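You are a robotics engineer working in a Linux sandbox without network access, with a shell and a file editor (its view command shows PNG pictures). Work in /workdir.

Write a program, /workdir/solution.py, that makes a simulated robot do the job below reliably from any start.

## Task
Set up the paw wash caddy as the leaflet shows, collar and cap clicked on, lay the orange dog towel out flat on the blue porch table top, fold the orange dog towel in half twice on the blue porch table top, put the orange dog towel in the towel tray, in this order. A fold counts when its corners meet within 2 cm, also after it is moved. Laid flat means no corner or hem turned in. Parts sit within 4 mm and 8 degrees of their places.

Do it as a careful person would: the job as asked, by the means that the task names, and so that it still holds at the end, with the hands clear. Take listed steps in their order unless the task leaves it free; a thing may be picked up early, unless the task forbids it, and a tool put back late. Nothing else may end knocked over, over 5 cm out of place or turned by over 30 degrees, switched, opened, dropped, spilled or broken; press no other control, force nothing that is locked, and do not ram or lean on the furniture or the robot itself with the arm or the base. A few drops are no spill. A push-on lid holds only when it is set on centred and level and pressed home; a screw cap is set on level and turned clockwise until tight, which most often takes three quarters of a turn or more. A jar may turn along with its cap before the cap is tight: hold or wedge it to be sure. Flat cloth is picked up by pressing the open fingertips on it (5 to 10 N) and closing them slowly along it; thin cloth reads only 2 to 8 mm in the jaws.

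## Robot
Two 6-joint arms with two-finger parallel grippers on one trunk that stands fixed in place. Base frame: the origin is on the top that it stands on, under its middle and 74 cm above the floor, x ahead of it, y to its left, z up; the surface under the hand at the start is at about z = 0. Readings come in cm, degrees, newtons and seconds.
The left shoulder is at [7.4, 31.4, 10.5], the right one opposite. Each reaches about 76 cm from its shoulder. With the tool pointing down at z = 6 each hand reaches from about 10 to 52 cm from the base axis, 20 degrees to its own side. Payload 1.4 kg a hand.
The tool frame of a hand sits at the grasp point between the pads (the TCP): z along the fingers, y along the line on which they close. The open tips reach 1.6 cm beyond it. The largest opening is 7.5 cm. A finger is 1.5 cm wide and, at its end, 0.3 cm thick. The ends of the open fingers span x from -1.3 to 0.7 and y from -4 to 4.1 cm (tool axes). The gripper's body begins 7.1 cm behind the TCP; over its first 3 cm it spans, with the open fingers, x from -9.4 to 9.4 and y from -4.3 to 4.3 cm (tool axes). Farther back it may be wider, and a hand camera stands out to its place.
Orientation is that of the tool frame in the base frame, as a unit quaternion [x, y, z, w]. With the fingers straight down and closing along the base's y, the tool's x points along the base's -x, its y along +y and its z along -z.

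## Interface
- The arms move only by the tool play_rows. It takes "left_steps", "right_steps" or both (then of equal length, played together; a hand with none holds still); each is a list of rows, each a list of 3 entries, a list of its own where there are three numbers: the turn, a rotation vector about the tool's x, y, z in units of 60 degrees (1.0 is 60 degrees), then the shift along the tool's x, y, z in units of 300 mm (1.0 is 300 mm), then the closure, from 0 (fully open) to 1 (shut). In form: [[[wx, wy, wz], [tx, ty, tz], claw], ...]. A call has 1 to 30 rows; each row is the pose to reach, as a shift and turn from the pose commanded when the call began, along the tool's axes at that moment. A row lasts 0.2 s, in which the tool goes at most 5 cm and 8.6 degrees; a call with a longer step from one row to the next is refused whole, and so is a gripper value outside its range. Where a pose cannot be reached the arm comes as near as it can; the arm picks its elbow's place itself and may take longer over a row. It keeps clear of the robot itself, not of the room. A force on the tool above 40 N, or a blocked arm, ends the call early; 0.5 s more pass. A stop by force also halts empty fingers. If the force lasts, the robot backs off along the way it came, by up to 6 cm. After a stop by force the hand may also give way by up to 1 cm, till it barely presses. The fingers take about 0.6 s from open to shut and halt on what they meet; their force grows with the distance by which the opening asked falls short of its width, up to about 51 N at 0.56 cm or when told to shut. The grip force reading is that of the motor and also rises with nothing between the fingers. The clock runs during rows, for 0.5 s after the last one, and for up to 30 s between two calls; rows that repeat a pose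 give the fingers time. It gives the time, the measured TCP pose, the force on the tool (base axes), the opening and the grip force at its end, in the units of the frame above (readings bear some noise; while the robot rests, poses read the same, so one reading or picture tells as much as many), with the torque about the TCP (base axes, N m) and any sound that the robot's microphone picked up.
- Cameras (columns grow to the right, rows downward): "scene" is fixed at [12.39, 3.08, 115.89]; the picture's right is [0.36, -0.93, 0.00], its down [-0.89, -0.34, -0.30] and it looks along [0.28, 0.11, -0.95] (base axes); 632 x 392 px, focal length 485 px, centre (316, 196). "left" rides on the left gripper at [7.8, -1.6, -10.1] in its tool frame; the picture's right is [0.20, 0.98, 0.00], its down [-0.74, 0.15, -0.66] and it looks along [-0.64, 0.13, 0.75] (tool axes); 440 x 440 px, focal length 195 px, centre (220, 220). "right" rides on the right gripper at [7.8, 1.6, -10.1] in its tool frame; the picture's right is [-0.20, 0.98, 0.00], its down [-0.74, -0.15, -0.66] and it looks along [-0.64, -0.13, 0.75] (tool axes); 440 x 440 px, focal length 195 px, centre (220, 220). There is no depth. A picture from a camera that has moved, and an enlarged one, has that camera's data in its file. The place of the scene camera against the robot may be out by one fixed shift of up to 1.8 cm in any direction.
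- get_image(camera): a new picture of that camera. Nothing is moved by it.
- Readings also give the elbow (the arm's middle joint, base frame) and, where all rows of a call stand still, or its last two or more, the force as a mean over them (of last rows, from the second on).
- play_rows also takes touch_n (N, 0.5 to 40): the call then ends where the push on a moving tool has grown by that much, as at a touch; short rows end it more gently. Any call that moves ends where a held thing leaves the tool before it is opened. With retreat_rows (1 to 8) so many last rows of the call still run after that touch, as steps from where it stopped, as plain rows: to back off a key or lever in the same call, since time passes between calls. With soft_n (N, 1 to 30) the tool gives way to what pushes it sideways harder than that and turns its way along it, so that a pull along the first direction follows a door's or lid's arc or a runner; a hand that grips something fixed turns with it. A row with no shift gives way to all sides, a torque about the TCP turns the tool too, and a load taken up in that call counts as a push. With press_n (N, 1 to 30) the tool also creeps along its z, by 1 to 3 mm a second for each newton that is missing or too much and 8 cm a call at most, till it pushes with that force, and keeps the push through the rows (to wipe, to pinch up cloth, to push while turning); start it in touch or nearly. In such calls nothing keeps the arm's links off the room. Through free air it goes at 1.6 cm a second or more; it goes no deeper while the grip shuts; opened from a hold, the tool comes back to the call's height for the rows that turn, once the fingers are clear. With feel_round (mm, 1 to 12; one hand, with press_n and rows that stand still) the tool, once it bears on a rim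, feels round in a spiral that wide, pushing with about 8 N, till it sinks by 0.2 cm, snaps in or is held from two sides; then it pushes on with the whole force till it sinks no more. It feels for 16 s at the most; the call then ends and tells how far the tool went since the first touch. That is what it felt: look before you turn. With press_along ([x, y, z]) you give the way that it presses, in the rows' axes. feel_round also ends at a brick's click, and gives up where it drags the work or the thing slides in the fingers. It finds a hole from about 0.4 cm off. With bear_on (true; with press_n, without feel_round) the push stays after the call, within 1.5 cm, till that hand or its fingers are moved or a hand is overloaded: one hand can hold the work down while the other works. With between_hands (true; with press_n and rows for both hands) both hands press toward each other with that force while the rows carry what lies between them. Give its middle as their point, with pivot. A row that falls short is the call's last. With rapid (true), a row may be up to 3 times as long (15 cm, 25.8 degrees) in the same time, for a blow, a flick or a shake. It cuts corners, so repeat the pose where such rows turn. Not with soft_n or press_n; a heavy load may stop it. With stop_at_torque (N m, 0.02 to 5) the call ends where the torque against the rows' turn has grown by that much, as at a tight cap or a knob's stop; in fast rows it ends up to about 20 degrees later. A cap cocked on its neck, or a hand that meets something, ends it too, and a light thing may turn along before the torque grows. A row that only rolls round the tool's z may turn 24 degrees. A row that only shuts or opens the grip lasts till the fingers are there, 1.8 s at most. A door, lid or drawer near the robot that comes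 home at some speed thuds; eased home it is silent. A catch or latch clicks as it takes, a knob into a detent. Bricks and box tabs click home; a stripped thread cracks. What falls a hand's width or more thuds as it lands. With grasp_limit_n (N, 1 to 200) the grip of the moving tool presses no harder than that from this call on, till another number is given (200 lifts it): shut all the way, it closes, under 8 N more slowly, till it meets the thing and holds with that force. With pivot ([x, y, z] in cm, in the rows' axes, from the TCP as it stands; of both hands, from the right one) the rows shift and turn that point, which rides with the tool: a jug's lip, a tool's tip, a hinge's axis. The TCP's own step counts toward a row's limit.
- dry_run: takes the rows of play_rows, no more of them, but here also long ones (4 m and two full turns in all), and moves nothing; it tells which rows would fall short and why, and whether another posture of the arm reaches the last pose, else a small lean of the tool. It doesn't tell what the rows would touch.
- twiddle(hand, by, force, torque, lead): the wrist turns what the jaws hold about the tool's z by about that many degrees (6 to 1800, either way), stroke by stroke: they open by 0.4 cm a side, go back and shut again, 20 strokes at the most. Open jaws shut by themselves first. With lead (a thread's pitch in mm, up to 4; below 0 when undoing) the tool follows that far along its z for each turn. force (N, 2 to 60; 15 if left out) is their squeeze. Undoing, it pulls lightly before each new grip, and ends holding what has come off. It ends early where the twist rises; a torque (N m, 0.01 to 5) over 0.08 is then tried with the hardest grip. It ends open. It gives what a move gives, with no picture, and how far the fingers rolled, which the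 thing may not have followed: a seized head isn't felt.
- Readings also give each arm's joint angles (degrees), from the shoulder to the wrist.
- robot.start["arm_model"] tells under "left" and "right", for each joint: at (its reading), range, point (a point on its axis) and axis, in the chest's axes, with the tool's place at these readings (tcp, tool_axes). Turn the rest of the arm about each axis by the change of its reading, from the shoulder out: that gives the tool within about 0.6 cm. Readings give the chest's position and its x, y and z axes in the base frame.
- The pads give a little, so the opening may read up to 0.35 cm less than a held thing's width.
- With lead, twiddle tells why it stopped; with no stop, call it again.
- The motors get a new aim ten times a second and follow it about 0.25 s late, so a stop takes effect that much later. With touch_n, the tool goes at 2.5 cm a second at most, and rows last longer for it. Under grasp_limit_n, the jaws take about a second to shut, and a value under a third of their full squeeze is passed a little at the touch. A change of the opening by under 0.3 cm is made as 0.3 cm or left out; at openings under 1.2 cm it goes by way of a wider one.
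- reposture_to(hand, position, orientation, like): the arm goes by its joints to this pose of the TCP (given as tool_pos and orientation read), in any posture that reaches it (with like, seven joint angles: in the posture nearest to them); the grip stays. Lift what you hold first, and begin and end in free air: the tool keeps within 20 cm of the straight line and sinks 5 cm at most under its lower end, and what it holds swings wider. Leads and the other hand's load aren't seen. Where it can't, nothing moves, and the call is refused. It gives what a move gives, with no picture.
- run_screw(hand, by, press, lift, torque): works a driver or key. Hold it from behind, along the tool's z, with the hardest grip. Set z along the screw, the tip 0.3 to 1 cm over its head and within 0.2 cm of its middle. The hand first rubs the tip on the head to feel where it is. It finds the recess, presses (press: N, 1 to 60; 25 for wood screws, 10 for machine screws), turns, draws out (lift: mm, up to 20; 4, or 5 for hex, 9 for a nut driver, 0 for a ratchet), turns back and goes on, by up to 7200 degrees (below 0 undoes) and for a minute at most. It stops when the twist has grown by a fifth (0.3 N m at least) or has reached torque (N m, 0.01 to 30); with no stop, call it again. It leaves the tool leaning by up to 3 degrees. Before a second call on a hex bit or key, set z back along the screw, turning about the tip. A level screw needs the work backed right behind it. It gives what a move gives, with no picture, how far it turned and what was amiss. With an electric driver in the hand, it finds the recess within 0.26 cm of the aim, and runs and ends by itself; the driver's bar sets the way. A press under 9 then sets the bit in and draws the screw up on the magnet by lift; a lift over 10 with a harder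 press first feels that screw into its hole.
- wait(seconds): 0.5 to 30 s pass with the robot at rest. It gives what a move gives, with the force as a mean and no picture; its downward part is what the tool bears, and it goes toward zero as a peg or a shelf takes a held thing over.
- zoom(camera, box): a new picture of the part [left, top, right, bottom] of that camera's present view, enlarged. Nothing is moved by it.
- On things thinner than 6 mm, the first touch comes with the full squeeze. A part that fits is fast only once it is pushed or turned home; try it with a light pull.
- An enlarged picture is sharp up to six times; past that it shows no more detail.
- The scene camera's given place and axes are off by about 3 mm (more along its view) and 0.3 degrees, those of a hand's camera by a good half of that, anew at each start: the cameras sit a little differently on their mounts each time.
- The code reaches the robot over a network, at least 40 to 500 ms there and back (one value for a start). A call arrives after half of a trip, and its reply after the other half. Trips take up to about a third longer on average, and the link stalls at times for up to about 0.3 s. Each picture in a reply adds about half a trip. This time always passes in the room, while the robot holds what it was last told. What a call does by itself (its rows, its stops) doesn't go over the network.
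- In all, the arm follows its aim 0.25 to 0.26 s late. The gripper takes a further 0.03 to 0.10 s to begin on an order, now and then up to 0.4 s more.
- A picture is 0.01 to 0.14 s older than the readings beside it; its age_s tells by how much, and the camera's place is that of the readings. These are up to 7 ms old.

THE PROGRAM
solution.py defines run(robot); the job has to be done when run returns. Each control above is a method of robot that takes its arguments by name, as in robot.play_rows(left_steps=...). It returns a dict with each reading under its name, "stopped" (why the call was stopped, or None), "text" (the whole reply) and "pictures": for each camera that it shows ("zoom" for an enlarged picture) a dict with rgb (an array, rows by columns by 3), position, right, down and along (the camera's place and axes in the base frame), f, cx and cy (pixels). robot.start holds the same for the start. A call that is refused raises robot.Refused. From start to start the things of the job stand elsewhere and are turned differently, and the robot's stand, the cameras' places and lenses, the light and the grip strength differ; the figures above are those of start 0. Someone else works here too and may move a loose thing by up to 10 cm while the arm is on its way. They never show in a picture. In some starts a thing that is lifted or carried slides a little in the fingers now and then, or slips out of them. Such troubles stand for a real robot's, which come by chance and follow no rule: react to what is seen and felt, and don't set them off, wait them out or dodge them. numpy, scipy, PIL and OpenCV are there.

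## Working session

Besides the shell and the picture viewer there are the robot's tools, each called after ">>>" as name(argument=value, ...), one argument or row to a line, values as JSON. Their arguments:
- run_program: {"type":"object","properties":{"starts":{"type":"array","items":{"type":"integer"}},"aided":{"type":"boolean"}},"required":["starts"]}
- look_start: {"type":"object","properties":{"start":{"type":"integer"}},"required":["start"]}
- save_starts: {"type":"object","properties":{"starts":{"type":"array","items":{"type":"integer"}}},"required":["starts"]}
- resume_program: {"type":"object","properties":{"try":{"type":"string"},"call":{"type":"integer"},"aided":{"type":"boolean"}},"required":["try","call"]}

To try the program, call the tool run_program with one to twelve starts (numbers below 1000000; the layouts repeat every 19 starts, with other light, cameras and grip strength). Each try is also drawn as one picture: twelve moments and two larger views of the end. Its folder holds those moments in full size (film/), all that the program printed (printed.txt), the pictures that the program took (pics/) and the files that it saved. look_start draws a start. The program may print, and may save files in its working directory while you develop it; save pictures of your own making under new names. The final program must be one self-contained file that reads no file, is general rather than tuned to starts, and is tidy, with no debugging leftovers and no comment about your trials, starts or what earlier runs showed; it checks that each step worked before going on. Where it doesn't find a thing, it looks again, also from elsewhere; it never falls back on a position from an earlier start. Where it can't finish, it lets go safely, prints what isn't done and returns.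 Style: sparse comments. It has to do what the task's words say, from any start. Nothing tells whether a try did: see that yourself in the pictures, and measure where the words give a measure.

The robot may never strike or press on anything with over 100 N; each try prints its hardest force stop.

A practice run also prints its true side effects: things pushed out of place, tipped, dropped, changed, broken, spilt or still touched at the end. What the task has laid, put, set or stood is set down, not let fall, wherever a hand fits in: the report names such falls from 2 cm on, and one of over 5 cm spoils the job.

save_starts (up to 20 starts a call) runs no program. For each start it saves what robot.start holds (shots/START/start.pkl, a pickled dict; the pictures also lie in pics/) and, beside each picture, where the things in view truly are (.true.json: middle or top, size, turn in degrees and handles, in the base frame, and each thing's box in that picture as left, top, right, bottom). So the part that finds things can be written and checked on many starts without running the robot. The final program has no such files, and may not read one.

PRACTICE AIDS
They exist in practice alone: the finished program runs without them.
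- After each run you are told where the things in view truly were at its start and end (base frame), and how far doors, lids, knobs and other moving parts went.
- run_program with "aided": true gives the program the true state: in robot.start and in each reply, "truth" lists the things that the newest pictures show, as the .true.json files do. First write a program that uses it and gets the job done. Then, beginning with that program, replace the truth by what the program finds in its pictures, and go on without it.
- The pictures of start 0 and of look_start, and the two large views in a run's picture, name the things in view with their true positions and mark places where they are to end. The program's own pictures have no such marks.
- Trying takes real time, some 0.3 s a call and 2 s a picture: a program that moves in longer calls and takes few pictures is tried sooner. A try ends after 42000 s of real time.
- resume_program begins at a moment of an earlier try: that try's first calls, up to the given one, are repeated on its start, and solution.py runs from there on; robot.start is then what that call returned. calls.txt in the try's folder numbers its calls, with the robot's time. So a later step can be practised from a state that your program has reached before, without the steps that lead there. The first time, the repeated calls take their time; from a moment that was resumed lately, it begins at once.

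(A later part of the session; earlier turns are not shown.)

```bash
cd /workdir && sed -n 44,240p src/n_fit.py
```

```text
        self.held = name and (name, grip)
        self.load[self.left] = PARTS[name].balls(grip) if name else NOTHING

    def mask(self, *but):
        """A test for points hidden by the robot, the caddy or parts other than these."""
        balls = join(*[b for arm in self.arms for b in (self.hand(arm, loaded=False), arm.links())])
        others = {name: T for name, T in self.places.items() if name not in but}
        if self.held and self.held[0] not in but:
            others[self.held[0]] = self.left.pose() @ self.held[1]

        def test(view, X):
            out = hidden(view, X, balls)
            for name, T in others.items():
                if np.linalg.norm(T[:2, 3] - X[:, :2].mean(0)) < 25:
                    out |= PARTS[name].covers(T, view.eye, X, 0.15)
            way = view.eye - X
            at = apply(inv(self.caddy), X + way * ((CADDY_TOP - X[:, 2]) / way[:, 2])[:, None])
            return out | (X[:, 2] < CADDY_TOP + 0.1) & (np.abs(at[:, :2]).max(1) < CADDY_SIDE / 2 + 0.3)
        return test

    @staticmethod
    def ends(name, T):
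        return apply(T, [(0, 0, 0), (0, 0, PARTS[name].height)])

    def overview(self):
        return [self.evidence(None, grid((20, 58), (y - 19, y + 19), 19, 5.0), 2) for y in (14, 48)]

    def scan(self, upset=False):
        """Finds every loose part, with the scene camera and the left hand's camera. After an upset some may lie."""
        arm = self.left
        for attempt in range(3):
            self.posts['unknown'] = PARTS_BLANKET
            views = []
            for bearing, radius, height, pitch in SCAN_SPOTS:
                bearing += (0, 14, -14)[attempt]
                self.travel(arm, arm.ik(hand_pose(arm.base + radius * toward(bearing) + height * UP, bearing, pitch)))
                views.append(self.evidence(arm))
            self.park([arm], PARTS_AREA)
            views += self.overview()
            for name in self.filled:
                for e in views:
                    e.explain(PARTS[name], self.places[name])
            spots = grid((14, 62), (-12, 72), 0.6)
            spots = spots[np.abs(apply(inv(self.caddy), spots)[:, :2]).max(1) > CADDY_SIDE / 2 + 0.5]
            missing = []
            for name in self.loose():
                self.forget(name)
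                spot, score = search_standing(views, PARTS[name], spots)
                T = upright(spot)
                dbg('scan', name, spot, round(score, 2))  #DBG
                if upset or attempt:
                    fallen, rival = search_lying(views, PARTS[name], spots)
                    dbg('scan lying', name, fallen[:3, 3], heading(fallen[:3, 2]), round(rival, 2))  #DBG
                    if rival > score + 0.05 and name not in LIDS:
                        T, score = fallen, rival
                if score < 0.55 - 0.08 * attempt:
                    missing.append(name)
                    continue
                self.note(name, T)
                for e in views:
                    e.explain(PARTS[name], self.places[name])
            self.posts['towel'] = carve(views, 'towel', (20, 64), (-26, 30), 8)
            self.fence_caddy()
            if not missing:
                del self.posts['unknown']
                return
        raise Failed('not found: ' + ', '.join(missing))

    def fence_caddy(self):
        self.posts['caddy'] = np.c_[apply(self.caddy, grid((-6, 6), (-6, 6), 2))[:, :2], [(1.8, CADDY_TOP)] * 49]
        for name in self.filled:
            self.note(name, upright(self.seat(name)[0]))

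    def undisturbed(self):
        """Tells if no loose part is seen to be missing from its place."""
        views = self.overview() + [self.evidence(self.left)]
        for name in self.loose():
            own = [copy.copy(e) for e in views]
            for e in own:
                e.free = e.free.copy()
                for other, T in self.places.items():
                    if other != name:
                        e.explain(PARTS[other], T)
            T = self.places[name]
            score, seen = rate_all(own, PARTS[name], T[:3, :3], T[:3, 3] + grid((-0.6, 0.6), (-0.6, 0.6), 0.6))
            if seen.min() > 0.5 and score.max() < 0.2:
                dbg('gone', name, score.max(), seen.min())  #DBG
                return False
        return True

    def seat(self, name):
        """Where a part's foot is to end, and the height at which it enters."""
        base, depth, rim = SEATS[name]
        if base is None:
            return apply(self.caddy, HOLES[name][:2] + (depth,)), rim
        return apply(self.places[base], depth * UP), self.places[base][2, 3] + rim

    @staticmethod
    def span(name):
        return min(OPEN, 2 * PARTS[name].radius + 1.8)

    @staticmethod
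    def stance(foot, yaw, lean=0.0):
        """The pose of a part that faces along yaw, with its foot swung ahead by lean."""
        return frame(foot, turn([0, 0, np.radians(yaw)]) @ turn([0, -np.radians(lean), 0]))

    @staticmethod
    def grip_pose(name, pitch):
        """The hand's pose in the axes of the part; the pads' lowest corners come to lie by its axis."""
        part, t = PARTS[name], np.radians(pitch)
        back = 0.8 * (1.6 * np.sin(t) - 0.5 * np.cos(t))
        return hand_pose(vec(-back, 0, part.grip), 0, pitch)

    def grasps(self, name, foot, grip, lift, ignore, lean=0, margin=6):
        """Ways for the hand to hold a part that stands at `foot`, best first: (rating, yaw)."""
        arm, out = self.left, []
        others = join(NOTHING, *[PARTS[other].balls(T) for other, T in self.places.items() if other not in ignore])
        for swing in range(-100, 101, 10):
            yaw = arm.bearing(foot) + swing
            q = arm.ik(self.stance(foot, yaw) @ grip, margin=margin * (3 if lean > 0 else 1))
            high = None if q is None else arm.ik(self.stance(foot + lift * UP, yaw, lean) @ grip, q, margin=margin - 1)
            if high is not None:
                path = [q, (q + high) / 2, high]
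                room = self.clear(arm, path, self.span(name), ignore + ['towel'])
                room = min(room, self.clear(arm, path, self.span(name), ignore) + 1.0)
                hides = hidden(self.cameras['left'].at(arm.camera(q)), foot + PARTS[name].skin[0], others).mean()
                out.append((min(room, 1.5) - 3 * max(0, 0.5 - room) - 0.006 * abs(swing) - 1.5 * hides, yaw))
        return sorted(out, reverse=True)

    def ways_in(self, name, grip, margin=6):
        foot, rim = self.seat(name)
        base = [SEATS[name][0], 'liner'] if SEATS[name][0] else []
        return self.grasps(name, foot, grip, rim - foot[2] + 2.0, [name] + base, LEAN.get(name, -11.0), margin)

    def plan(self, name):
        """The pitch and heading of the hand for taking a part, so that it can also set it in."""
        options = []
        for pitch in range(20, 49, 4):
            take = self.grasps(name, self.places[name][:3, 3], self.grip_pose(name, pitch), 5, [name])
            put = take and self.ways_in(name, self.grip_pose(name, pitch - 2))
            if put:
                options.append((take[0][0] + put[0][0] - 0.02 * pitch, pitch, take[0][1]))
        if not options:
            raise Failed(f'the {name} is out of reach')
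        dbg('plan', name, np.array(max(options)))  #DBG
        return max(options)[1:]

    def sight_part(self, name, reach=0.0):
        """Looks at a part on the table with the hand's camera. Notes its pose and tells if it is there."""
        part, T = PARTS[name], self.places[name]
        e = self.evidence(self.left, self.ends(name, T), part.radius + 1 + reach)
        for other, place in self.places.items():
            if other != name and np.linalg.norm(place[:2, 3] - e.view.eye[:2]) < np.linalg.norm(T[:2, 3] - e.view.eye[:2]):
                e.explain(PARTS[other], place)
        near = self.ends(name, T).mean(0) * [1, 1, 0] + grid((-reach, reach), (-reach, reach), 0.3)
        if reach and self.lies(name):
            T = search_lying([e], part, near, heading(T[:3, 2]) + vec(-15, 0, 15))[0]
        elif reach:
            T = upright(search_standing([e], part, near)[0])
        spread = (0.05, 1, 1, 8, 0, 0) if self.lies(name) else (1, 1, 0.05, 0, 0, 0)
        T, matched, _ = fit_part(e.view, part, T, spread, self.mask(name))
        score = rate_all([e], part, T[:3, :3], T[None, :3, 3])[0][0]
        dbg('see', name, T[:3, 3] - self.places[name][:3, 3], round(matched, 2), round(score, 2))  #DBG
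        dbg_part('see_' + name, e.view, [(part, T)])  #DBG
        if matched < (0.3 if score > 0.55 else 0.45) or score < (0.25 if reach else 0.05):
            return False
        self.note(name, T)
        return True

    def holds(self):
        return bool(self.held) and self.left.claw > 0.9 and self.left.opening > PARTS[self.held[0]].width - 1.0

    def sight_held(self):
        """Fits the held part anew, as it may have slid or swung in the fingers."""
        arm, (name, grip) = self.left, self.held
        part, T = PARTS[name], arm.pose() @ grip
        if not self.holds():
            raise Failed(f'the {name} slipped out of the fingers')
        e = self.evidence(arm, self.ends(name, T), part.radius + 2)
        centre, guesses = apply(T, part.grip * UP), []
        slides = grid((-1.5, 1.5), (-2.4, 2.4), 0.3)[:, [0, 2, 1]]
        for swing in range(-42, 43, 3):
            R = T[:3, :3] @ turn([0, np.radians(swing), 0])
            spots = centre + (slides - part.grip * UP) @ R.T
            score = rate_all([e], part, R, spots)[0] - 0.01 * np.linalg.norm(slides, axis=1) - 0.001 * abs(swing)
            guesses.append((score.max(), frame(spots[score.argmax()], R)))
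        mask, slid = self.mask(name), max(guesses, key=lambda g: g[0])[1]
        fits = [fit_part(e.view, part, G, (play, 0.03, play, 0.3, 3, 0), mask, 0.5, self.squash)
                for G, play in ((T, 0.03), (T, 0.4), (slid, 0.4))]
        now = fits[np.argmax([f[1] for f in fits] - vec(0, 0.06, 0.08))][0]
        D = inv(T) @ now  #DBG
        dbg('held', name, D[:3, 3], tilt(D), np.array([f[1] for f in fits]), 'true', dbg_off(self, name, now))  #DBG
        dbg_part('held_' + name, e.view, [(part, now)])  #DBG
        self.hold(name, inv(arm.pose()) @ now)

    def sight_end(self, name):
        """Looks at one end of a lying part; of the cups, only that tells which end is the open one."""
```

```bash
cd /workdir && cat src/s_run.py src/dbg.py; cat /tmp/exp.py; cat tools/build.py
```

```text
STEPS = ['setting up the caddy', 'laying the towel flat', 'the first fold', 'the second fold', 'putting the towel in the tray']


def run(robot):
    worker = Folder(robot)
    try:
        worker.ready_left()
        worker.assemble()
        worker.done.append(STEPS[0])
        worker.ready_right()
        dbg_keep(worker, 'both')  #DBG
        worker.put_towel_away()
    except Failed as why:
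        print('Stopped:', why)
        dbg('STOPPED', why)  #DBG
    if worker.done != STEPS:
        print('Not done:', ', '.join(step for step in STEPS if step not in worker.done))
import pickle, os, json, time as _time
_LOG = open('log.txt', 'w')
_STATE = {'n': 0, 'truth': {}, 't0': _time.time(), 'time': 0}
np.set_printoptions(suppress=True, linewidth=200, precision=2)


def dbg(*a):
    print(f"[{_STATE['n']} t={_STATE['time']:.0f} r={_time.time()-_STATE['t0']:.0f}]", *a, file=_LOG, flush=True)


def dbg_call(body, name, args, reply):
    _STATE['n'] += 1
    _STATE['time'] = reply.get('time', _STATE['time'])
    for t in reply.get('truth', []) or []:
        _STATE['truth'][t['name']] = t
    _STATE['reply'] = reply
    if 'left_moment' in reply:
        _STATE.setdefault('trace', []).append((_STATE['n'], name, [(a.aim.copy(), a.q.copy(), a.force.copy(), np.array(reply[a.side + '_moment']), a.opening) for a in body.arms]))
    known = ('stopped', 'text', 'time', 'truth', 'pictures', 'taken', 'chest position', 'chest axes')
    known += ('stops so far',)
    extra = {k: v for k, v in reply.items() if k not in known and not k.startswith(('left_', 'right_')) and 'joints allow' not in k and 'times; it has' not in k}
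    if reply.get('stopped') or extra:
        dbg('   reply', name, reply.get('stopped'), extra)


def truth(name):
    for k, t in _STATE['truth'].items():
        if name in k:
            return t


def dbg_img(name, img):
    cv2.imwrite(f"d{_STATE['n']:04d}_{name}.jpg", np.ascontiguousarray(img[..., ::-1]), [cv2.IMWRITE_JPEG_QUALITY, 88])


def dbg_save(name, obj):
    pickle.dump(obj, open(f"d{_STATE['n']:04d}_{name}.pkl", 'wb'))


def _register():
    import sys, types
    m = types.ModuleType('<run_path>')
    m.__dict__.update({k: v for k, v in globals().items() if isinstance(v, type)})
    sys.modules['<run_path>'] = m


def dbg_keep(w, name):
    _register()
    robot, w.robot = w.robot, None
    pickle.dump((w, _STATE['n'], _STATE['truth']), open(f"ck_{name}_{_STATE['n']}.pkl", 'wb'))
    w.robot = robot


def dbg_resume(robot, path, cls=None):
    _register()
    w, _STATE['n'], _STATE['truth'] = pickle.load(open('/workdir/runs/' + path, 'rb'))
    w.robot = robot
    if hasattr(w.survey, 'caddies'):
        w.survey.places = w.survey.__dict__.pop('caddies')
        w.marks, w.index = {'caddy': Caddy(w.filled), 'tray': Tray()}, {'caddy': len(w.survey.places) - 1}
    if cls:
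        w.__class__ = cls
    return w


def dbg_part(name, view, items):
    im = np.ascontiguousarray(view.rgb).copy()
    for part, T in items:
        P = (part.edges if hasattr(part, 'edges') else part.outline)(apply(inv(T), view.eye))[0]
        for u in view.project(apply(T, P)):
            cv2.circle(im, (int(round(u[0] * 4)), int(round(u[1] * 4))), 3, (255, 255, 0), -1, cv2.LINE_AA, 2)
    dbg_img(name, im)


def tilt(T):
    return np.degrees(turn_of(T[:3, :3]))[:2] if abs(T[2, 2]) < 0 else np.degrees(np.arcsin(T[:2, 2]))


def dbg_off(w, name, T):
    t, c = truth({'balm': 'balm stick'}.get(name, name)), truth('caddy')
    if t is None or c is None:
        return None
    return apply(inv(w.caddy), apply(T, PARTS[name].height / 2 * UP)) - (np.array(t['centre']) - np.array(c['centre']) * [1, 1, 0])


def dbg_towel(w, name='', box=None):
    v = w.look(None, box if box is not None else grid((18, 60), (-26, 22), 6, 2.0), 0)
    dbg_img('towel_' + name, v.rgb)
    t = truth('dog towel')
    if t:
        c = np.array(t['own_corners'])
        dbg('towel', name, c.tolist(), 'open', t['lies_open'], 'top', t['top_z'], 'sides', np.linalg.norm(c - np.roll(c, 1, 0), axis=1))
    return v


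def dbg_corners():
    return np.array(truth('dog towel')['own_corners']) * [1, 1, 0] + [.35, .4, 0]


AREA = np.array([(x, y, 2.0) for x in range(22, 59, 6) for y in range(-26, 23, 6)])


def dbg_sheet(w, s, e):
    X = s.X[::2, ::2][int(26/.3):int(90/.3), int(3/.3):int(50/.3)]
    im = np.ascontiguousarray(sample(e.view.rgb, e.view.project(X + 0.3 * UP)))
    px = lambda p: tuple(((p - X[0, 0])[:2] / .3).round().astype(int).tolist())
    for p, k in zip(s.rim[::3], s.sure[::3]):
        if not k:
            cv2.circle(im, px(p), 1, (0, 0, 255), -1)
    for p, a, pl in s.tips():
        cv2.circle(im, px(p), 3, (0, 255, 0), 1)
    dbg_img('sheet', im.transpose(1, 0, 2)[::-1, ::-1])
    t = truth('dog towel')
    if t:
        dbg('towel', np.array(t['own_corners']).tolist(), 'open', t['lies_open'], 'top', t['top_z'])


def dbg_auto(robot, cls):
    import glob
    best = []
    for f in glob.glob('/workdir/runs/*/ck_*.pkl'):
        n = f[:-4].split('_')[-1]
        try:
            times = dict(l.split()[:2] for l in open(os.path.dirname(f) + '/calls.txt') if l[0].isdigit())
            best.append((round(abs(float(times[n]) - robot.start['time']), 1), -os.path.getmtime(f), f))
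        except Exception:
            pass
    d, _, f = min(best)
    w = dbg_resume(robot, f[len('/workdir/runs/'):], cls)
    _STATE['from'] = os.path.basename(f).split('_')[1]
    dbg('resumed', f[len('/workdir/runs/'):], d)
    return w


def dbg_state(w, name, pic=True):
    if pic:
        dbg_img('towel_' + name, w.look(None, grid((20, 54), (-46, 38), 6, 2.0) if name.startswith('tray') else grid((20, 46), (-24, 36), 6, 2.0), 0).rgb)
    t = truth('dog towel')
    if t:
        c = np.array(t['own_corners'])
        dbg('TOWEL', name, c.tolist(), 'top', t['top_z'])
        if name[:4] in ('half', 'quar', 'tray'):
            d = c[:, :2]
            dbg('   A-B', d[0] - d[1], 'D-C', d[3] - d[2], *(('B-C', d[1] - d[2], 'A-D', d[0] - d[3], 'max', np.linalg.norm(d[:, None] - d, axis=2).max().round(2)) if name[:4] != 'half' else ()))


def dbg_corner(view, sheet, seen, z, arm):
    im = np.ascontiguousarray(view.rgb).copy()
    for u in view.project(sheet.rim[sheet.sure][::2] + z * UP):
        cv2.circle(im, (int(u[0]), int(u[1])), 1, (255, 255, 0), -1)
    if seen is not None:
        u = view.project(seen + z * UP)
        cv2.circle(im, (int(u[0]), int(u[1])), 6, (0, 255, 0), 1)
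    dbg_img('corner_' + (arm.side if arm else 'scene'), im)
def run(robot):
    w=dbg_auto(robot,Folder)
    w.recover()
    name=w.loose()[0]
    w.take(name,False); w.put(name)
import sys,glob,os
os.chdir('/workdir')
final='final' in sys.argv
extra=[a for a in sys.argv[1:] if a.endswith('.py')]
files=sorted(glob.glob('src/[a-z]_*.py'))
if not final: files.insert(1,'src/dbg.py')
out=[]
for f in files+extra:
    t=open(f).read().strip('\n')
    if final: t='\n'.join(l for l in t.split('\n') if '#DBG' not in l)
    out.append(t)
src='\n\n\n'.join(out)+'\n'
compile(src,'solution.py','exec')
open('solution.py' if 'lib' not in sys.argv else 'tools/sol.py','w').write(src.replace("open('log.txt', 'w')","sys.stdout").replace('import pickle, os','import sys, pickle, os') if 'lib' in sys.argv else src)
print(len(src.split('\n')),'lines')
```

```bash
cd /workdir && cat src/p_cloth.py src/q_spread.py
```

```text
SPAN = 4.0
TOWEL_AREA = grid((20, 56), (-26, 22), 6, 2.0)


class Draper(Fitter):
    """Moves that handle cloth."""
    dice = np.random.default_rng(0)

    def tip(self, arm):
        T = arm.pose()
        return T[:3, 3] - tip_pose(np.zeros(3), T[:3, :3])[:3, 3]

    def leaning(self, arm, p, R, near=None):
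        """The pose with the tips at p that leans out from the turn R no more than its reach needs."""
        axis = np.cross(toward(arm.bearing(p)), UP)
        for lean in range(0, 100, 2):
            T = tip_pose(p, about(axis, lean) @ R)
            if arm.ik(T, near, margin=6) is not None:
                return T
        raise Failed(f'the {arm.side} hand cannot reach {np.round(p)}')

    def stances(self, arm, p, across, tilt, slack=20):
        """Turns of the hand for a pinch at p whose jaws close along `across`, best first: (rating, R)."""
        out = []
        for off in range(-slack, slack + 1, 10):
            for yaw in heading(across) + off + vec(90, -90):
                for pitch in (0, 8, -8, 16, -16, 24, 32, 38) if abs(wrap(yaw - arm.bearing(p))) < 115 else ():
                    R = about(np.cross(UP, toward(heading(across) + off)), tilt) @ hand_pose(p, yaw, pitch)[:3, :3]
                    q = arm.ik(tip_pose(p * [1, 1, 0], R), margin=8)
                    high = None if q is None else arm.ik(tip_pose(vec(p[0], p[1], 4), R), q, margin=4)
                    if high is not None:
                        room = self.clear(arm, [q], 4.0, ['towel'])
                        out.append((min(room, 1.5) - 3 * max(0, 0.5 - room) - 0.02 * abs(off) - 0.008 * abs(pitch)
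                                    - 0.002 * abs(q[5]), R))
        return sorted(out, key=lambda o: -o[0])

    @staticmethod
    def finger_pose(grasp, z, opening):
        """grasp: (point, turn, way). One fingertip is over that point; the other lies that way, not under the top."""
        p, R, way = grasp
        jaw = R[:, 1] * np.sign(R[:, 1] @ way) * opening
        return tip_pose(vec(p[0], p[1], max(z, -jaw[2])) + jaw / 2, R)

    def hover(self, grasps, span, z):
        for arm, (p, R, way) in grasps.items():
            self.travel(arm, arm.ik(self.leaning(arm, vec(p[0], p[1], 9) + way * span / 2, R)), 1 - span / OPEN)
        self.carry({arm: [self.finger_pose(grasp, z, span)] for arm, grasp in grasps.items()}, 2.0)

    def press_on(self, poses, force):
        self.glide({arm: [T] for arm, T in poses.items()}, 0.7)
        push = {arm: arm.strain(arm.q, self.tip(arm), -force * UP) for arm in poses}
        self.play({arm: [arm.aim + t * push[arm] for t in (0.3, 0.6, 1)] for arm in poses})

    def pinch(self, grasps, span=SPAN, force=8.0, top=0.3, dip=8.0, least=0.22):
        """Presses one fingertip of each hand on the cloth and sweeps the other up to it, tilting the hand by dip
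        on the way. Gives the points pressed."""
        self.press_on({arm: self.finger_pose(grasp, top - 0.1, span) for arm, grasp in grasps.items()}, force)
        pressed = {arm: self.tip(arm) - R[:, 1] * np.sign(R[:, 1] @ way) * span / 2 for arm, (_, R, way) in grasps.items()}
        dbg('pressed', *[np.r_[pressed[a] - grasps[a][0], a.force[2]] for a in grasps])  #DBG
        steps, sweep = np.linspace(0, 1, 9), {}
        for arm, (p, R, way) in grasps.items():
            q = [arm.ik(self.finger_pose((p, about(square_to(way), dip * t) @ R, way), top, max(span * (1 - t), 0.5)), arm.q, -3)
                 for t in steps]
            if any(x is None for x in q):
                raise Failed(f'the {arm.side} hand cannot reach the towel')
            sweep[arm] = [arm.aim + x - q[0] for x in q[1:] + 3 * q[-1:]]
        self.play(sweep, {arm: 1 - span * (1 - steps[1:]) / OPEN for arm in grasps})
        dbg('shut', *[np.r_[self.tip(a) - grasps[a][0], a.opening, _STATE['reply'][a.side + '_gripper_force']] for a in grasps])  #DBG
        self.play({arm: [arm.q + t * (arm.aim - arm.q) for t in (0.5, 0, 0)] for arm in grasps}, {arm: 1 for arm in grasps})
        dbg('grip', *[a.opening for a in grasps])  #DBG
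        if min(arm.opening for arm in grasps) < least:
            self.let_go({arm: grasp[2] for arm, grasp in grasps.items()}, span)
            raise Failed('the fingers missed the towel')
        return pressed

    def snap(self, name, arms):  #DBG
        for arm in arms:  #DBG
            dbg_img(name + '_' + arm.side, self.look(arm, self.tip(arm), 4.5).rgb)  #DBG

    @staticmethod
    def has_cloth(arm):
        return arm.claw > 0.95 and arm.opening > 0.1

    def carry(self, routes, speed=2.5):
        """Moves the hands through their lists of poses, also on after a layer has slid out of a pinch."""
        first = next(iter(routes))
        holding = [arm for arm in routes if self.has_cloth(arm)]
        for attempt in range(3):
            P = np.array([T[:3, 3] for T in [first.pose()] + routes[first]])
            stopped = self.glide(routes, speed)['stopped']
            if not all(self.has_cloth(arm) for arm in holding):
                raise Failed('the towel slipped out of the fingers')
            if not stopped:
                return
            if 'left the tool' not in stopped:
                break
            far = np.linalg.norm(P - first.pose()[:3, 3], axis=1)
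            leg = np.argmin(far[:-1] + far[1:] - np.linalg.norm(np.diff(P, axis=0), axis=1))
            routes = {arm: poses[leg:] for arm, poses in routes.items()}
        raise Failed(f'a hand was stopped: {stopped}')

    def glide(self, routes, speed, openings=None):
        """Moves the hands together through their lists of poses. openings: of the jaws, row by row."""
        for arm in routes:
            if not arm.synced:
                self.sync(arm)
        paths, last = {arm: [] for arm in routes}, {arm: arm.q for arm in routes}
        for goals in zip(*routes.values()):
            legs = {arm: (arm.pose(last[arm]), T) for arm, T in zip(routes, goals)}
            n = int(max(max(far / speed, angle / 5) for far, angle in (gap(*leg) for leg in legs.values()))) + 1
            for arm, leg in legs.items():
                for t in np.arange(1, n + 1) / n:
                    last[arm] = self.line(arm, [blend(*leg, t)], 99, last[arm])[-1]
                    paths[arm].append(last[arm])
        aims = {arm: [arm.aim] + self.lead(arm, path) for arm, path in paths.items()}
        rows = {arm: [] for arm in routes}
        for k in range(1, len(aims[arm])):
            n = int(max(max(far / 4.8, angle / 8) for far, angle in
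                        (gap(arm.chain(q[k - 1])[0], arm.chain(q[k])[0]) for arm, q in aims.items()))) + 1
            for arm, q in aims.items():
                rows[arm] += [q[k - 1] + (q[k] - q[k - 1]) * t / n for t in range(1, n + 1)]
        if openings is None:
            return self.play(rows)
        return self.play({arm: r + r[-1:] * (len(openings) - len(r)) for arm, r in rows.items()},
                         {arm: 1 - openings / OPEN for arm in rows})

    def lead_through(self, routes, turns, speed=2.5):
        """routes: {arm: points for the tips}; turns: {arm: how the hand is turned, if it can be}."""
        self.carry({arm: [self.leaning(arm, p, turns[arm]) for p in points] for arm, points in routes.items()}, speed)

    def let_go(self, ways, span=SPAN):
        """Opens each hand by moving only the finger that lies its way from the other, and lifts it."""
        aside = {arm: [self.leaning(arm, self.tip(arm) + way * span / 2, arm.pose()[:3, :3])] for arm, way in ways.items()}
        self.glide(aside, span / 7.9, span * vec(0, 0.3, 0.55, 0.8, 1))
        self.lead_through({arm: [self.tip(arm) + z * UP for z in (3, 9)] for arm in ways},
                          {arm: arm.pose()[:3, :3] for arm in ways}, 2.0)

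    def withdraw(self, arm):
        """Opens a hand where it is and lifts it."""
        if not arm.synced:
            self.sync(arm)
        if arm.opening < SPAN - 1:
            self.grip(arm, SPAN)
        if self.tip(arm)[2] < 7:
            self.follow(arm, [self.upward(arm, arm.q, arm.pose()[2, 3] + z) for z in (3, 6, 9)], 2.0)

    def free_hands(self):
        """Lays down what the hands still hold, well within the table, and lifts them."""
        holding = [arm for arm in self.arms if self.has_cloth(arm)]
        for arm in self.arms:
            if arm not in holding:
                self.withdraw(arm)
                if holding:
                    self.park([arm], TOWEL_AREA)
        if not holding:
            return
        x = self.home[0] + (22 if np.mean([self.tip(arm)[0] for arm in holding]) < self.home[0] + 15 else 7)
        paths = {}
        for arm in holding:
            if not arm.synced:
                self.sync(arm)
            goal = vec(x, arm.out * np.clip(arm.out * self.tip(arm)[1], 13 if holding[1:] else 9, 14), 0)
            R = hand_pose(goal, arm.bearing(goal), 15)[:3, :3]
            paths[arm] = self.split(arm, [arm.ik(self.leaning(arm, goal + z * UP, R)) for z in (8, 1.5)], 2.0)
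        self.play(paths)
        for arm in holding:
            self.withdraw(arm)

    def cloth_view(self, arm=None, at=None, pad=0.0):
        """Evidence in which whatever may hide the towel counts as unknown."""
        e = self.evidence(arm, at, pad)
        for name in self.marks if arm is None else ():
            top = self.outline(name)
            cv2.fillConvexPoly(e.free, cv2.convexHull(e.view.project(np.vstack([top, top * [1, 1, 0]])).astype(np.int32)), 0)
        e.free = np.maximum(e.free, cv2.dilate(e.maps['red'], np.ones((3, 3))) > 0.9)
        e.free[[0, -1]], e.free[:, [0, -1]] = 0, 0
        for name in self.filled:
            e.explain(PARTS[name], self.places[name])
        return e

    def look_down_on(self, arm, p):
        over = p + 15 * UP - 3 * toward(arm.bearing(p))
        self.travel(arm, arm.ik(self.leaning(arm, over, hand_pose(p, arm.bearing(p), 0)[:3, :3])))

    def see_towel(self, layers=1, area=TOWEL_AREA):
        """The towel's outline, from the scene camera and, where that can't see it, from the hands."""
        self.free_hands()
        self.park(self.arms, area)
        e = self.cloth_view(None, area, 3)
        sheet = Sheet((10, 66), (-56, 56)).add(e, layers)
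        if not sheet.sure.all() or sheet.area < 100:
            sheet.add(self.cloth_view(), layers)
        for arm in self.arms:
            doubt = sheet.rim[~sheet.sure & (arm.out * sheet.rim[:, 1] > 0)]
            if len(doubt) > 10 or sheet.area < 100:
                self.look_down_on(arm, doubt.mean(0) if sheet.area > 100 else vec(34, 22 * arm.out, 0))
                sheet.add(self.cloth_view(arm), layers)
                self.park([arm], area)
        dbg_sheet(self, sheet, e)  #DBG
        if sheet.area < 100:
            raise Failed('the towel was not found')
        return sheet
ALONG, ACROSS = vec(1, 0, 0), vec(0, 1, 0)
HANG = 30.0
THICK = 0.58
TILT = -1.5


class Spreader(Draper):
    """Lays the towel out flat: again and again it is lifted by two corners, pulled taut and laid down."""

    def choose_place(self):
        """The middle of the flat towel's near hem: by the table's edge, between the caddy and the tray."""
        self.park(self.arms, TOWEL_AREA)
        X = grid((8, 34), (-20, 20), 0.25).reshape(161, -1, 3)
        t = sample(tints(self.look().rgb), self.cameras['scene'].at(self.survey.scene()).project(X)) - self.tables['scene']
        on_top = np.median(t[..., 1] - t[..., 0], 0) > -0.2
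        self.edge = X[0, np.argmax(ndimage.minimum_filter1d(on_top, 9, origin=-4)), 0]
        between = (self.outline('caddy')[:, 1].min() + self.outline('tray')[:, 1].max()) / 2
        self.home = vec(np.clip(self.edge + 2.5, 20.5, 26), between, 0)
        dbg('edge', self.edge, self.home)  #DBG
        self.posts['towel'] = (37, 0, 32, 5.5)

    def lay_route(self, outward, margin, half):
        """Where the middle between the hands passes: first where the towel is pulled taut, then down to the top."""
        if outward:
            start = vec(max(24, self.home[0] + 1.5), self.home[1], 0)
            return [start + x * ALONG + z * UP for x, z in ((8, HANG - 1), (0, 27), (1, 21), (12, 11), (22, 3), (27.5, 0.9))]
        start = self.home + 31 * ALONG
        end = self.home + margin * ALONG + max(0.0, half + 4 - LONG / 2) * ACROSS
        return [start + t * (end - start) + z * UP for t, z in ((0, HANG), (0.03, 22), (0.45, 11), (0.8, 3), (1, 0.9))]

    def apart(self, poses):
        """The least distance between the two arms with the hands at these poses."""
        postures = {arm: arm.ik(T, margin=0) for arm, T in poses.items()}
        (a, r), (b, s) = (join(self.hand(arm, q, SPAN), arm.links(q)) for arm, q in postures.items())
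        return (np.linalg.norm(a[:, None] - b, axis=2) - r[:, None] - s).min()

    def can_lay(self, arm, R, outward):
        """Tells if the hand, turned by R, gets along the route and keeps clear of things at its end."""
        route = [c + arm.out * 18.5 * ACROSS for c in self.lay_route(outward, 3, 18.5)]
        if any(abs(wrap(heading(-R[:, 0]) - arm.bearing(p))) > 100 for p in route):
            return False
        try:
            path = [arm.ik(self.leaning(arm, p, R)) for p in route[:2] + route[-2:]]
        except Failed:
            return False
        return self.clear(arm, path, 2.0, ['towel']) > 0.3

    def hanging(self, stops, turns):
        """Poses for both hands. stops: (middle, half the distance of the hands, how far their line is still to turn)."""
        return {arm: [self.leaning(arm, c + arm.out * h * toward(90 - a), about(UP, -a) @ turns[arm]) for c, h, a in stops]
                for arm in self.arms}

    def lift_route(self, tips, outward):
        """The stops from these two points of the towel up to where it is pulled taut."""
        middle, line = tips.mean(0), tips[0] - tips[1]
        half, swing = np.hypot(*line[:2]) / 2, 90 - heading(line)
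        top = self.lay_route(outward, 0, half)[0]
        away = max(0.0, 27 - tips[:, 0].min()) * ALONG
        lifted = middle + away + (HANG - 6) * UP
        return ([(c, half, swing) for c in (middle + 4 * UP, middle + 0.7 * away + 14 * UP, lifted)]
                + [(lifted + t * (top - lifted), half, (1 - t) * swing) for t in (0.33, 0.67, 1)])

    def plan_lift(self, sheet, ends, whim):
        """Pinches at these two corners from which the towel can be laid, or None."""
        ends = sorted(ends, key=lambda p: -p[1])
        far, v = np.linalg.norm(ends[0] - ends[1]), unit(ends[0] - ends[1])
        outward = (sheet.middle - ends[0]) @ square_to(v) > 4 and far < LONG + 2
        grasps, turns = {}, {}
        for arm, tip in zip(self.arms, ends):
            options = []
            for off in sorted((0, 20, -20, 45, -45, 70, -70), key=lambda a: abs(a) + 100 * whim * self.dice.normal()):
                way = toward(heading(arm.out * v) + off)
                p = sheet.pinch_spot(tip, way, SPAN, self.edge + 2)
                for rating, R in [] if p is None else self.stances(arm, p + SPAN / 2 * way, way, TILT, 0)[:4]:
                    level = hand_pose(p, heading(-R[:, 0]) + 90 - heading(v), 0)[:3, :3]
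                    if self.can_lay(arm, level, outward):
                        options.append((rating - 0.012 * abs(off) - 0.3 * np.linalg.norm(p + SPAN / 2 * way - tip), (p, R, way), level))
                        break
                if options and max(o[0] for o in options) > 0.2 - 2 * whim:
                    break
            if not options or max(o[0] for o in options) < -2.5:
                return None
            _, grasps[arm], turns[arm] = max(options, key=lambda o: o[0])
        stops = self.lift_route(np.array([p for p, _, _ in grasps.values()]), outward)
        try:
            poses = self.hanging(stops + [(self.lay_route(outward, 5, 0)[-1], stops[0][1] + 1, 0)], turns)
        except Failed:
            return None
        if min(self.apart(dict(zip(poses, pair))) for pair in zip(*poses.values())) < 4.5:
            return None
        return grasps, turns, outward

    def hang_and_lay(self, grasps, turns, outward, margin):
        """Gives how thick the cloth was in each hand."""
        left, right = self.arms
        self.hover(grasps, SPAN, 2.5)
        self.pinch(grasps)
        thickness = {arm: arm.opening for arm in self.arms}
        stops = self.lift_route(np.array([self.tip(left), self.tip(right)]), outward)
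        top, half, swing = stops[-1][0], stops[0][1], stops[0][2]
        self.carry(self.hanging(stops, turns), 3.5)
        while half < 22:
            asked = half + 1.8
            self.carry(self.hanging([(top, asked, 0)], turns), 1.0)
            half = (self.tip(left) - self.tip(right))[1] / 2
            dbg('stretch', round(asked, 1), round(half, 1), left.force[1], right.force[1], left.opening, right.opening)  #DBG
            if half < asked - 0.8:
                break
        half = min(half - 0.5, 19) if outward else half - 0.5
        self.carry(self.hanging([(c, half, 0) for c in self.lay_route(outward, margin, half)[1:]], turns), 2.8)
        self.let_go({arm: about(UP, swing) @ grasps[arm][2] for arm in self.arms})
        return thickness

    def lies_ready(self, sheet):
        if not sheet.is_flat():
            return False
        near = sheet.corners()[[0, 3]] - self.home - np.outer([1, -1], LONG / 2 * ACROSS)
        return -2 < near[:, 0].min() and near[:, 0].max() < 10 and np.ptp(near[:, 0]) < 4 and np.abs(near[:, 1]).max() < 2.8

    def fetch(self, sheet):
        """Lifts the towel by one corner and draws it out where both hands reach it."""
        options = []
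        for (tip, _, _), arm, way in itertools.product(sheet.tips(), self.arms, map(toward, range(0, 360, 45))):
            p = sheet.pinch_spot(tip, way, SPAN, self.edge + 2)
            for rating, R in [] if p is None else self.stances(arm, p + SPAN / 2 * way, way, TILT, 0)[:1]:
                options.append((rating + 0.05 * np.linalg.norm(p - sheet.middle) - 0.3 * np.linalg.norm(p - tip), arm, (p, R, way)))
        if not options:
            raise Failed('the towel is out of reach')
        _, arm, grasp = max(options, key=lambda o: o[0])
        self.hover({arm: grasp}, SPAN, 2.5)
        self.pinch({arm: grasp})
        top = self.home + 26 * ALONG - 4 * arm.out * ACROSS + HANG * UP
        away = max(0.0, 27 - grasp[0][0]) * ALONG
        self.lead_through({arm: [grasp[0] + t * away + z * UP for t, z in ((0, 4), (0.7, 14), (1, HANG - 6))]}, {arm: grasp[1]}, 3.0)
        self.lead_through({arm: [top]}, {arm: hand_pose(top, arm.bearing(top), 0)[:3, :3]}, 3.0)
        self.free_hands()

    def next_lift(self, sheet, shunned, whim):
        """Lifts the towel by the best two corners in reach. shunned: spots that did no good, each with its weight."""
        def blame(p):
            return sum(weight for spot, weight in shunned if np.linalg.norm(spot - p) < 5)

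        pairs = [(rating + whim * self.dice.normal() - blame(p) - blame(q), sorted((p, q), key=lambda c: -c[1]))
                 for rating, p, q in sheet.pairs()]
        for rating, ends in sorted(pairs, key=lambda o: -o[0])[:10]:
            plan = self.plan_lift(sheet, ends, min(0.5, max(map(blame, ends))))
            dbg('pair', round(rating, 1), *ends, np.linalg.norm(ends[0] - ends[1]), plan and ('outward' if plan[2] else 'toward'))  #DBG
            if plan:
                owed = [blame(p) for p in ends]
                shunned += [(p, 0.3) for p in ends]
                thickness = self.hang_and_lay(*plan, 3 if rating > 6.5 else 5)
                shunned[:] = [(self.tip(arm) * [1, 1, 0] + arm.out * ACROSS, 0.7 * old + (0.9 if thickness[arm] > THICK else 0.25))
                              for arm, old in zip(self.arms, owed)]
                return
        shunned.clear()
        self.fetch(sheet)

    def spread(self):
        shunned = []
        for attempt in range(30):
            try:
                sheet = self.see_towel()
                if self.lies_ready(sheet):
                    return sheet
                dbg_keep(self, 'spread')  #DBG
                self.next_lift(sheet, shunned, np.clip(0.12 * (attempt - 4), 0, 0.8))
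            except Failed as why:
                print('Spreading the towel goes on after this:', why)
                dbg('FAILED', why)  #DBG
        raise Failed('the towel does not lie flat')
```

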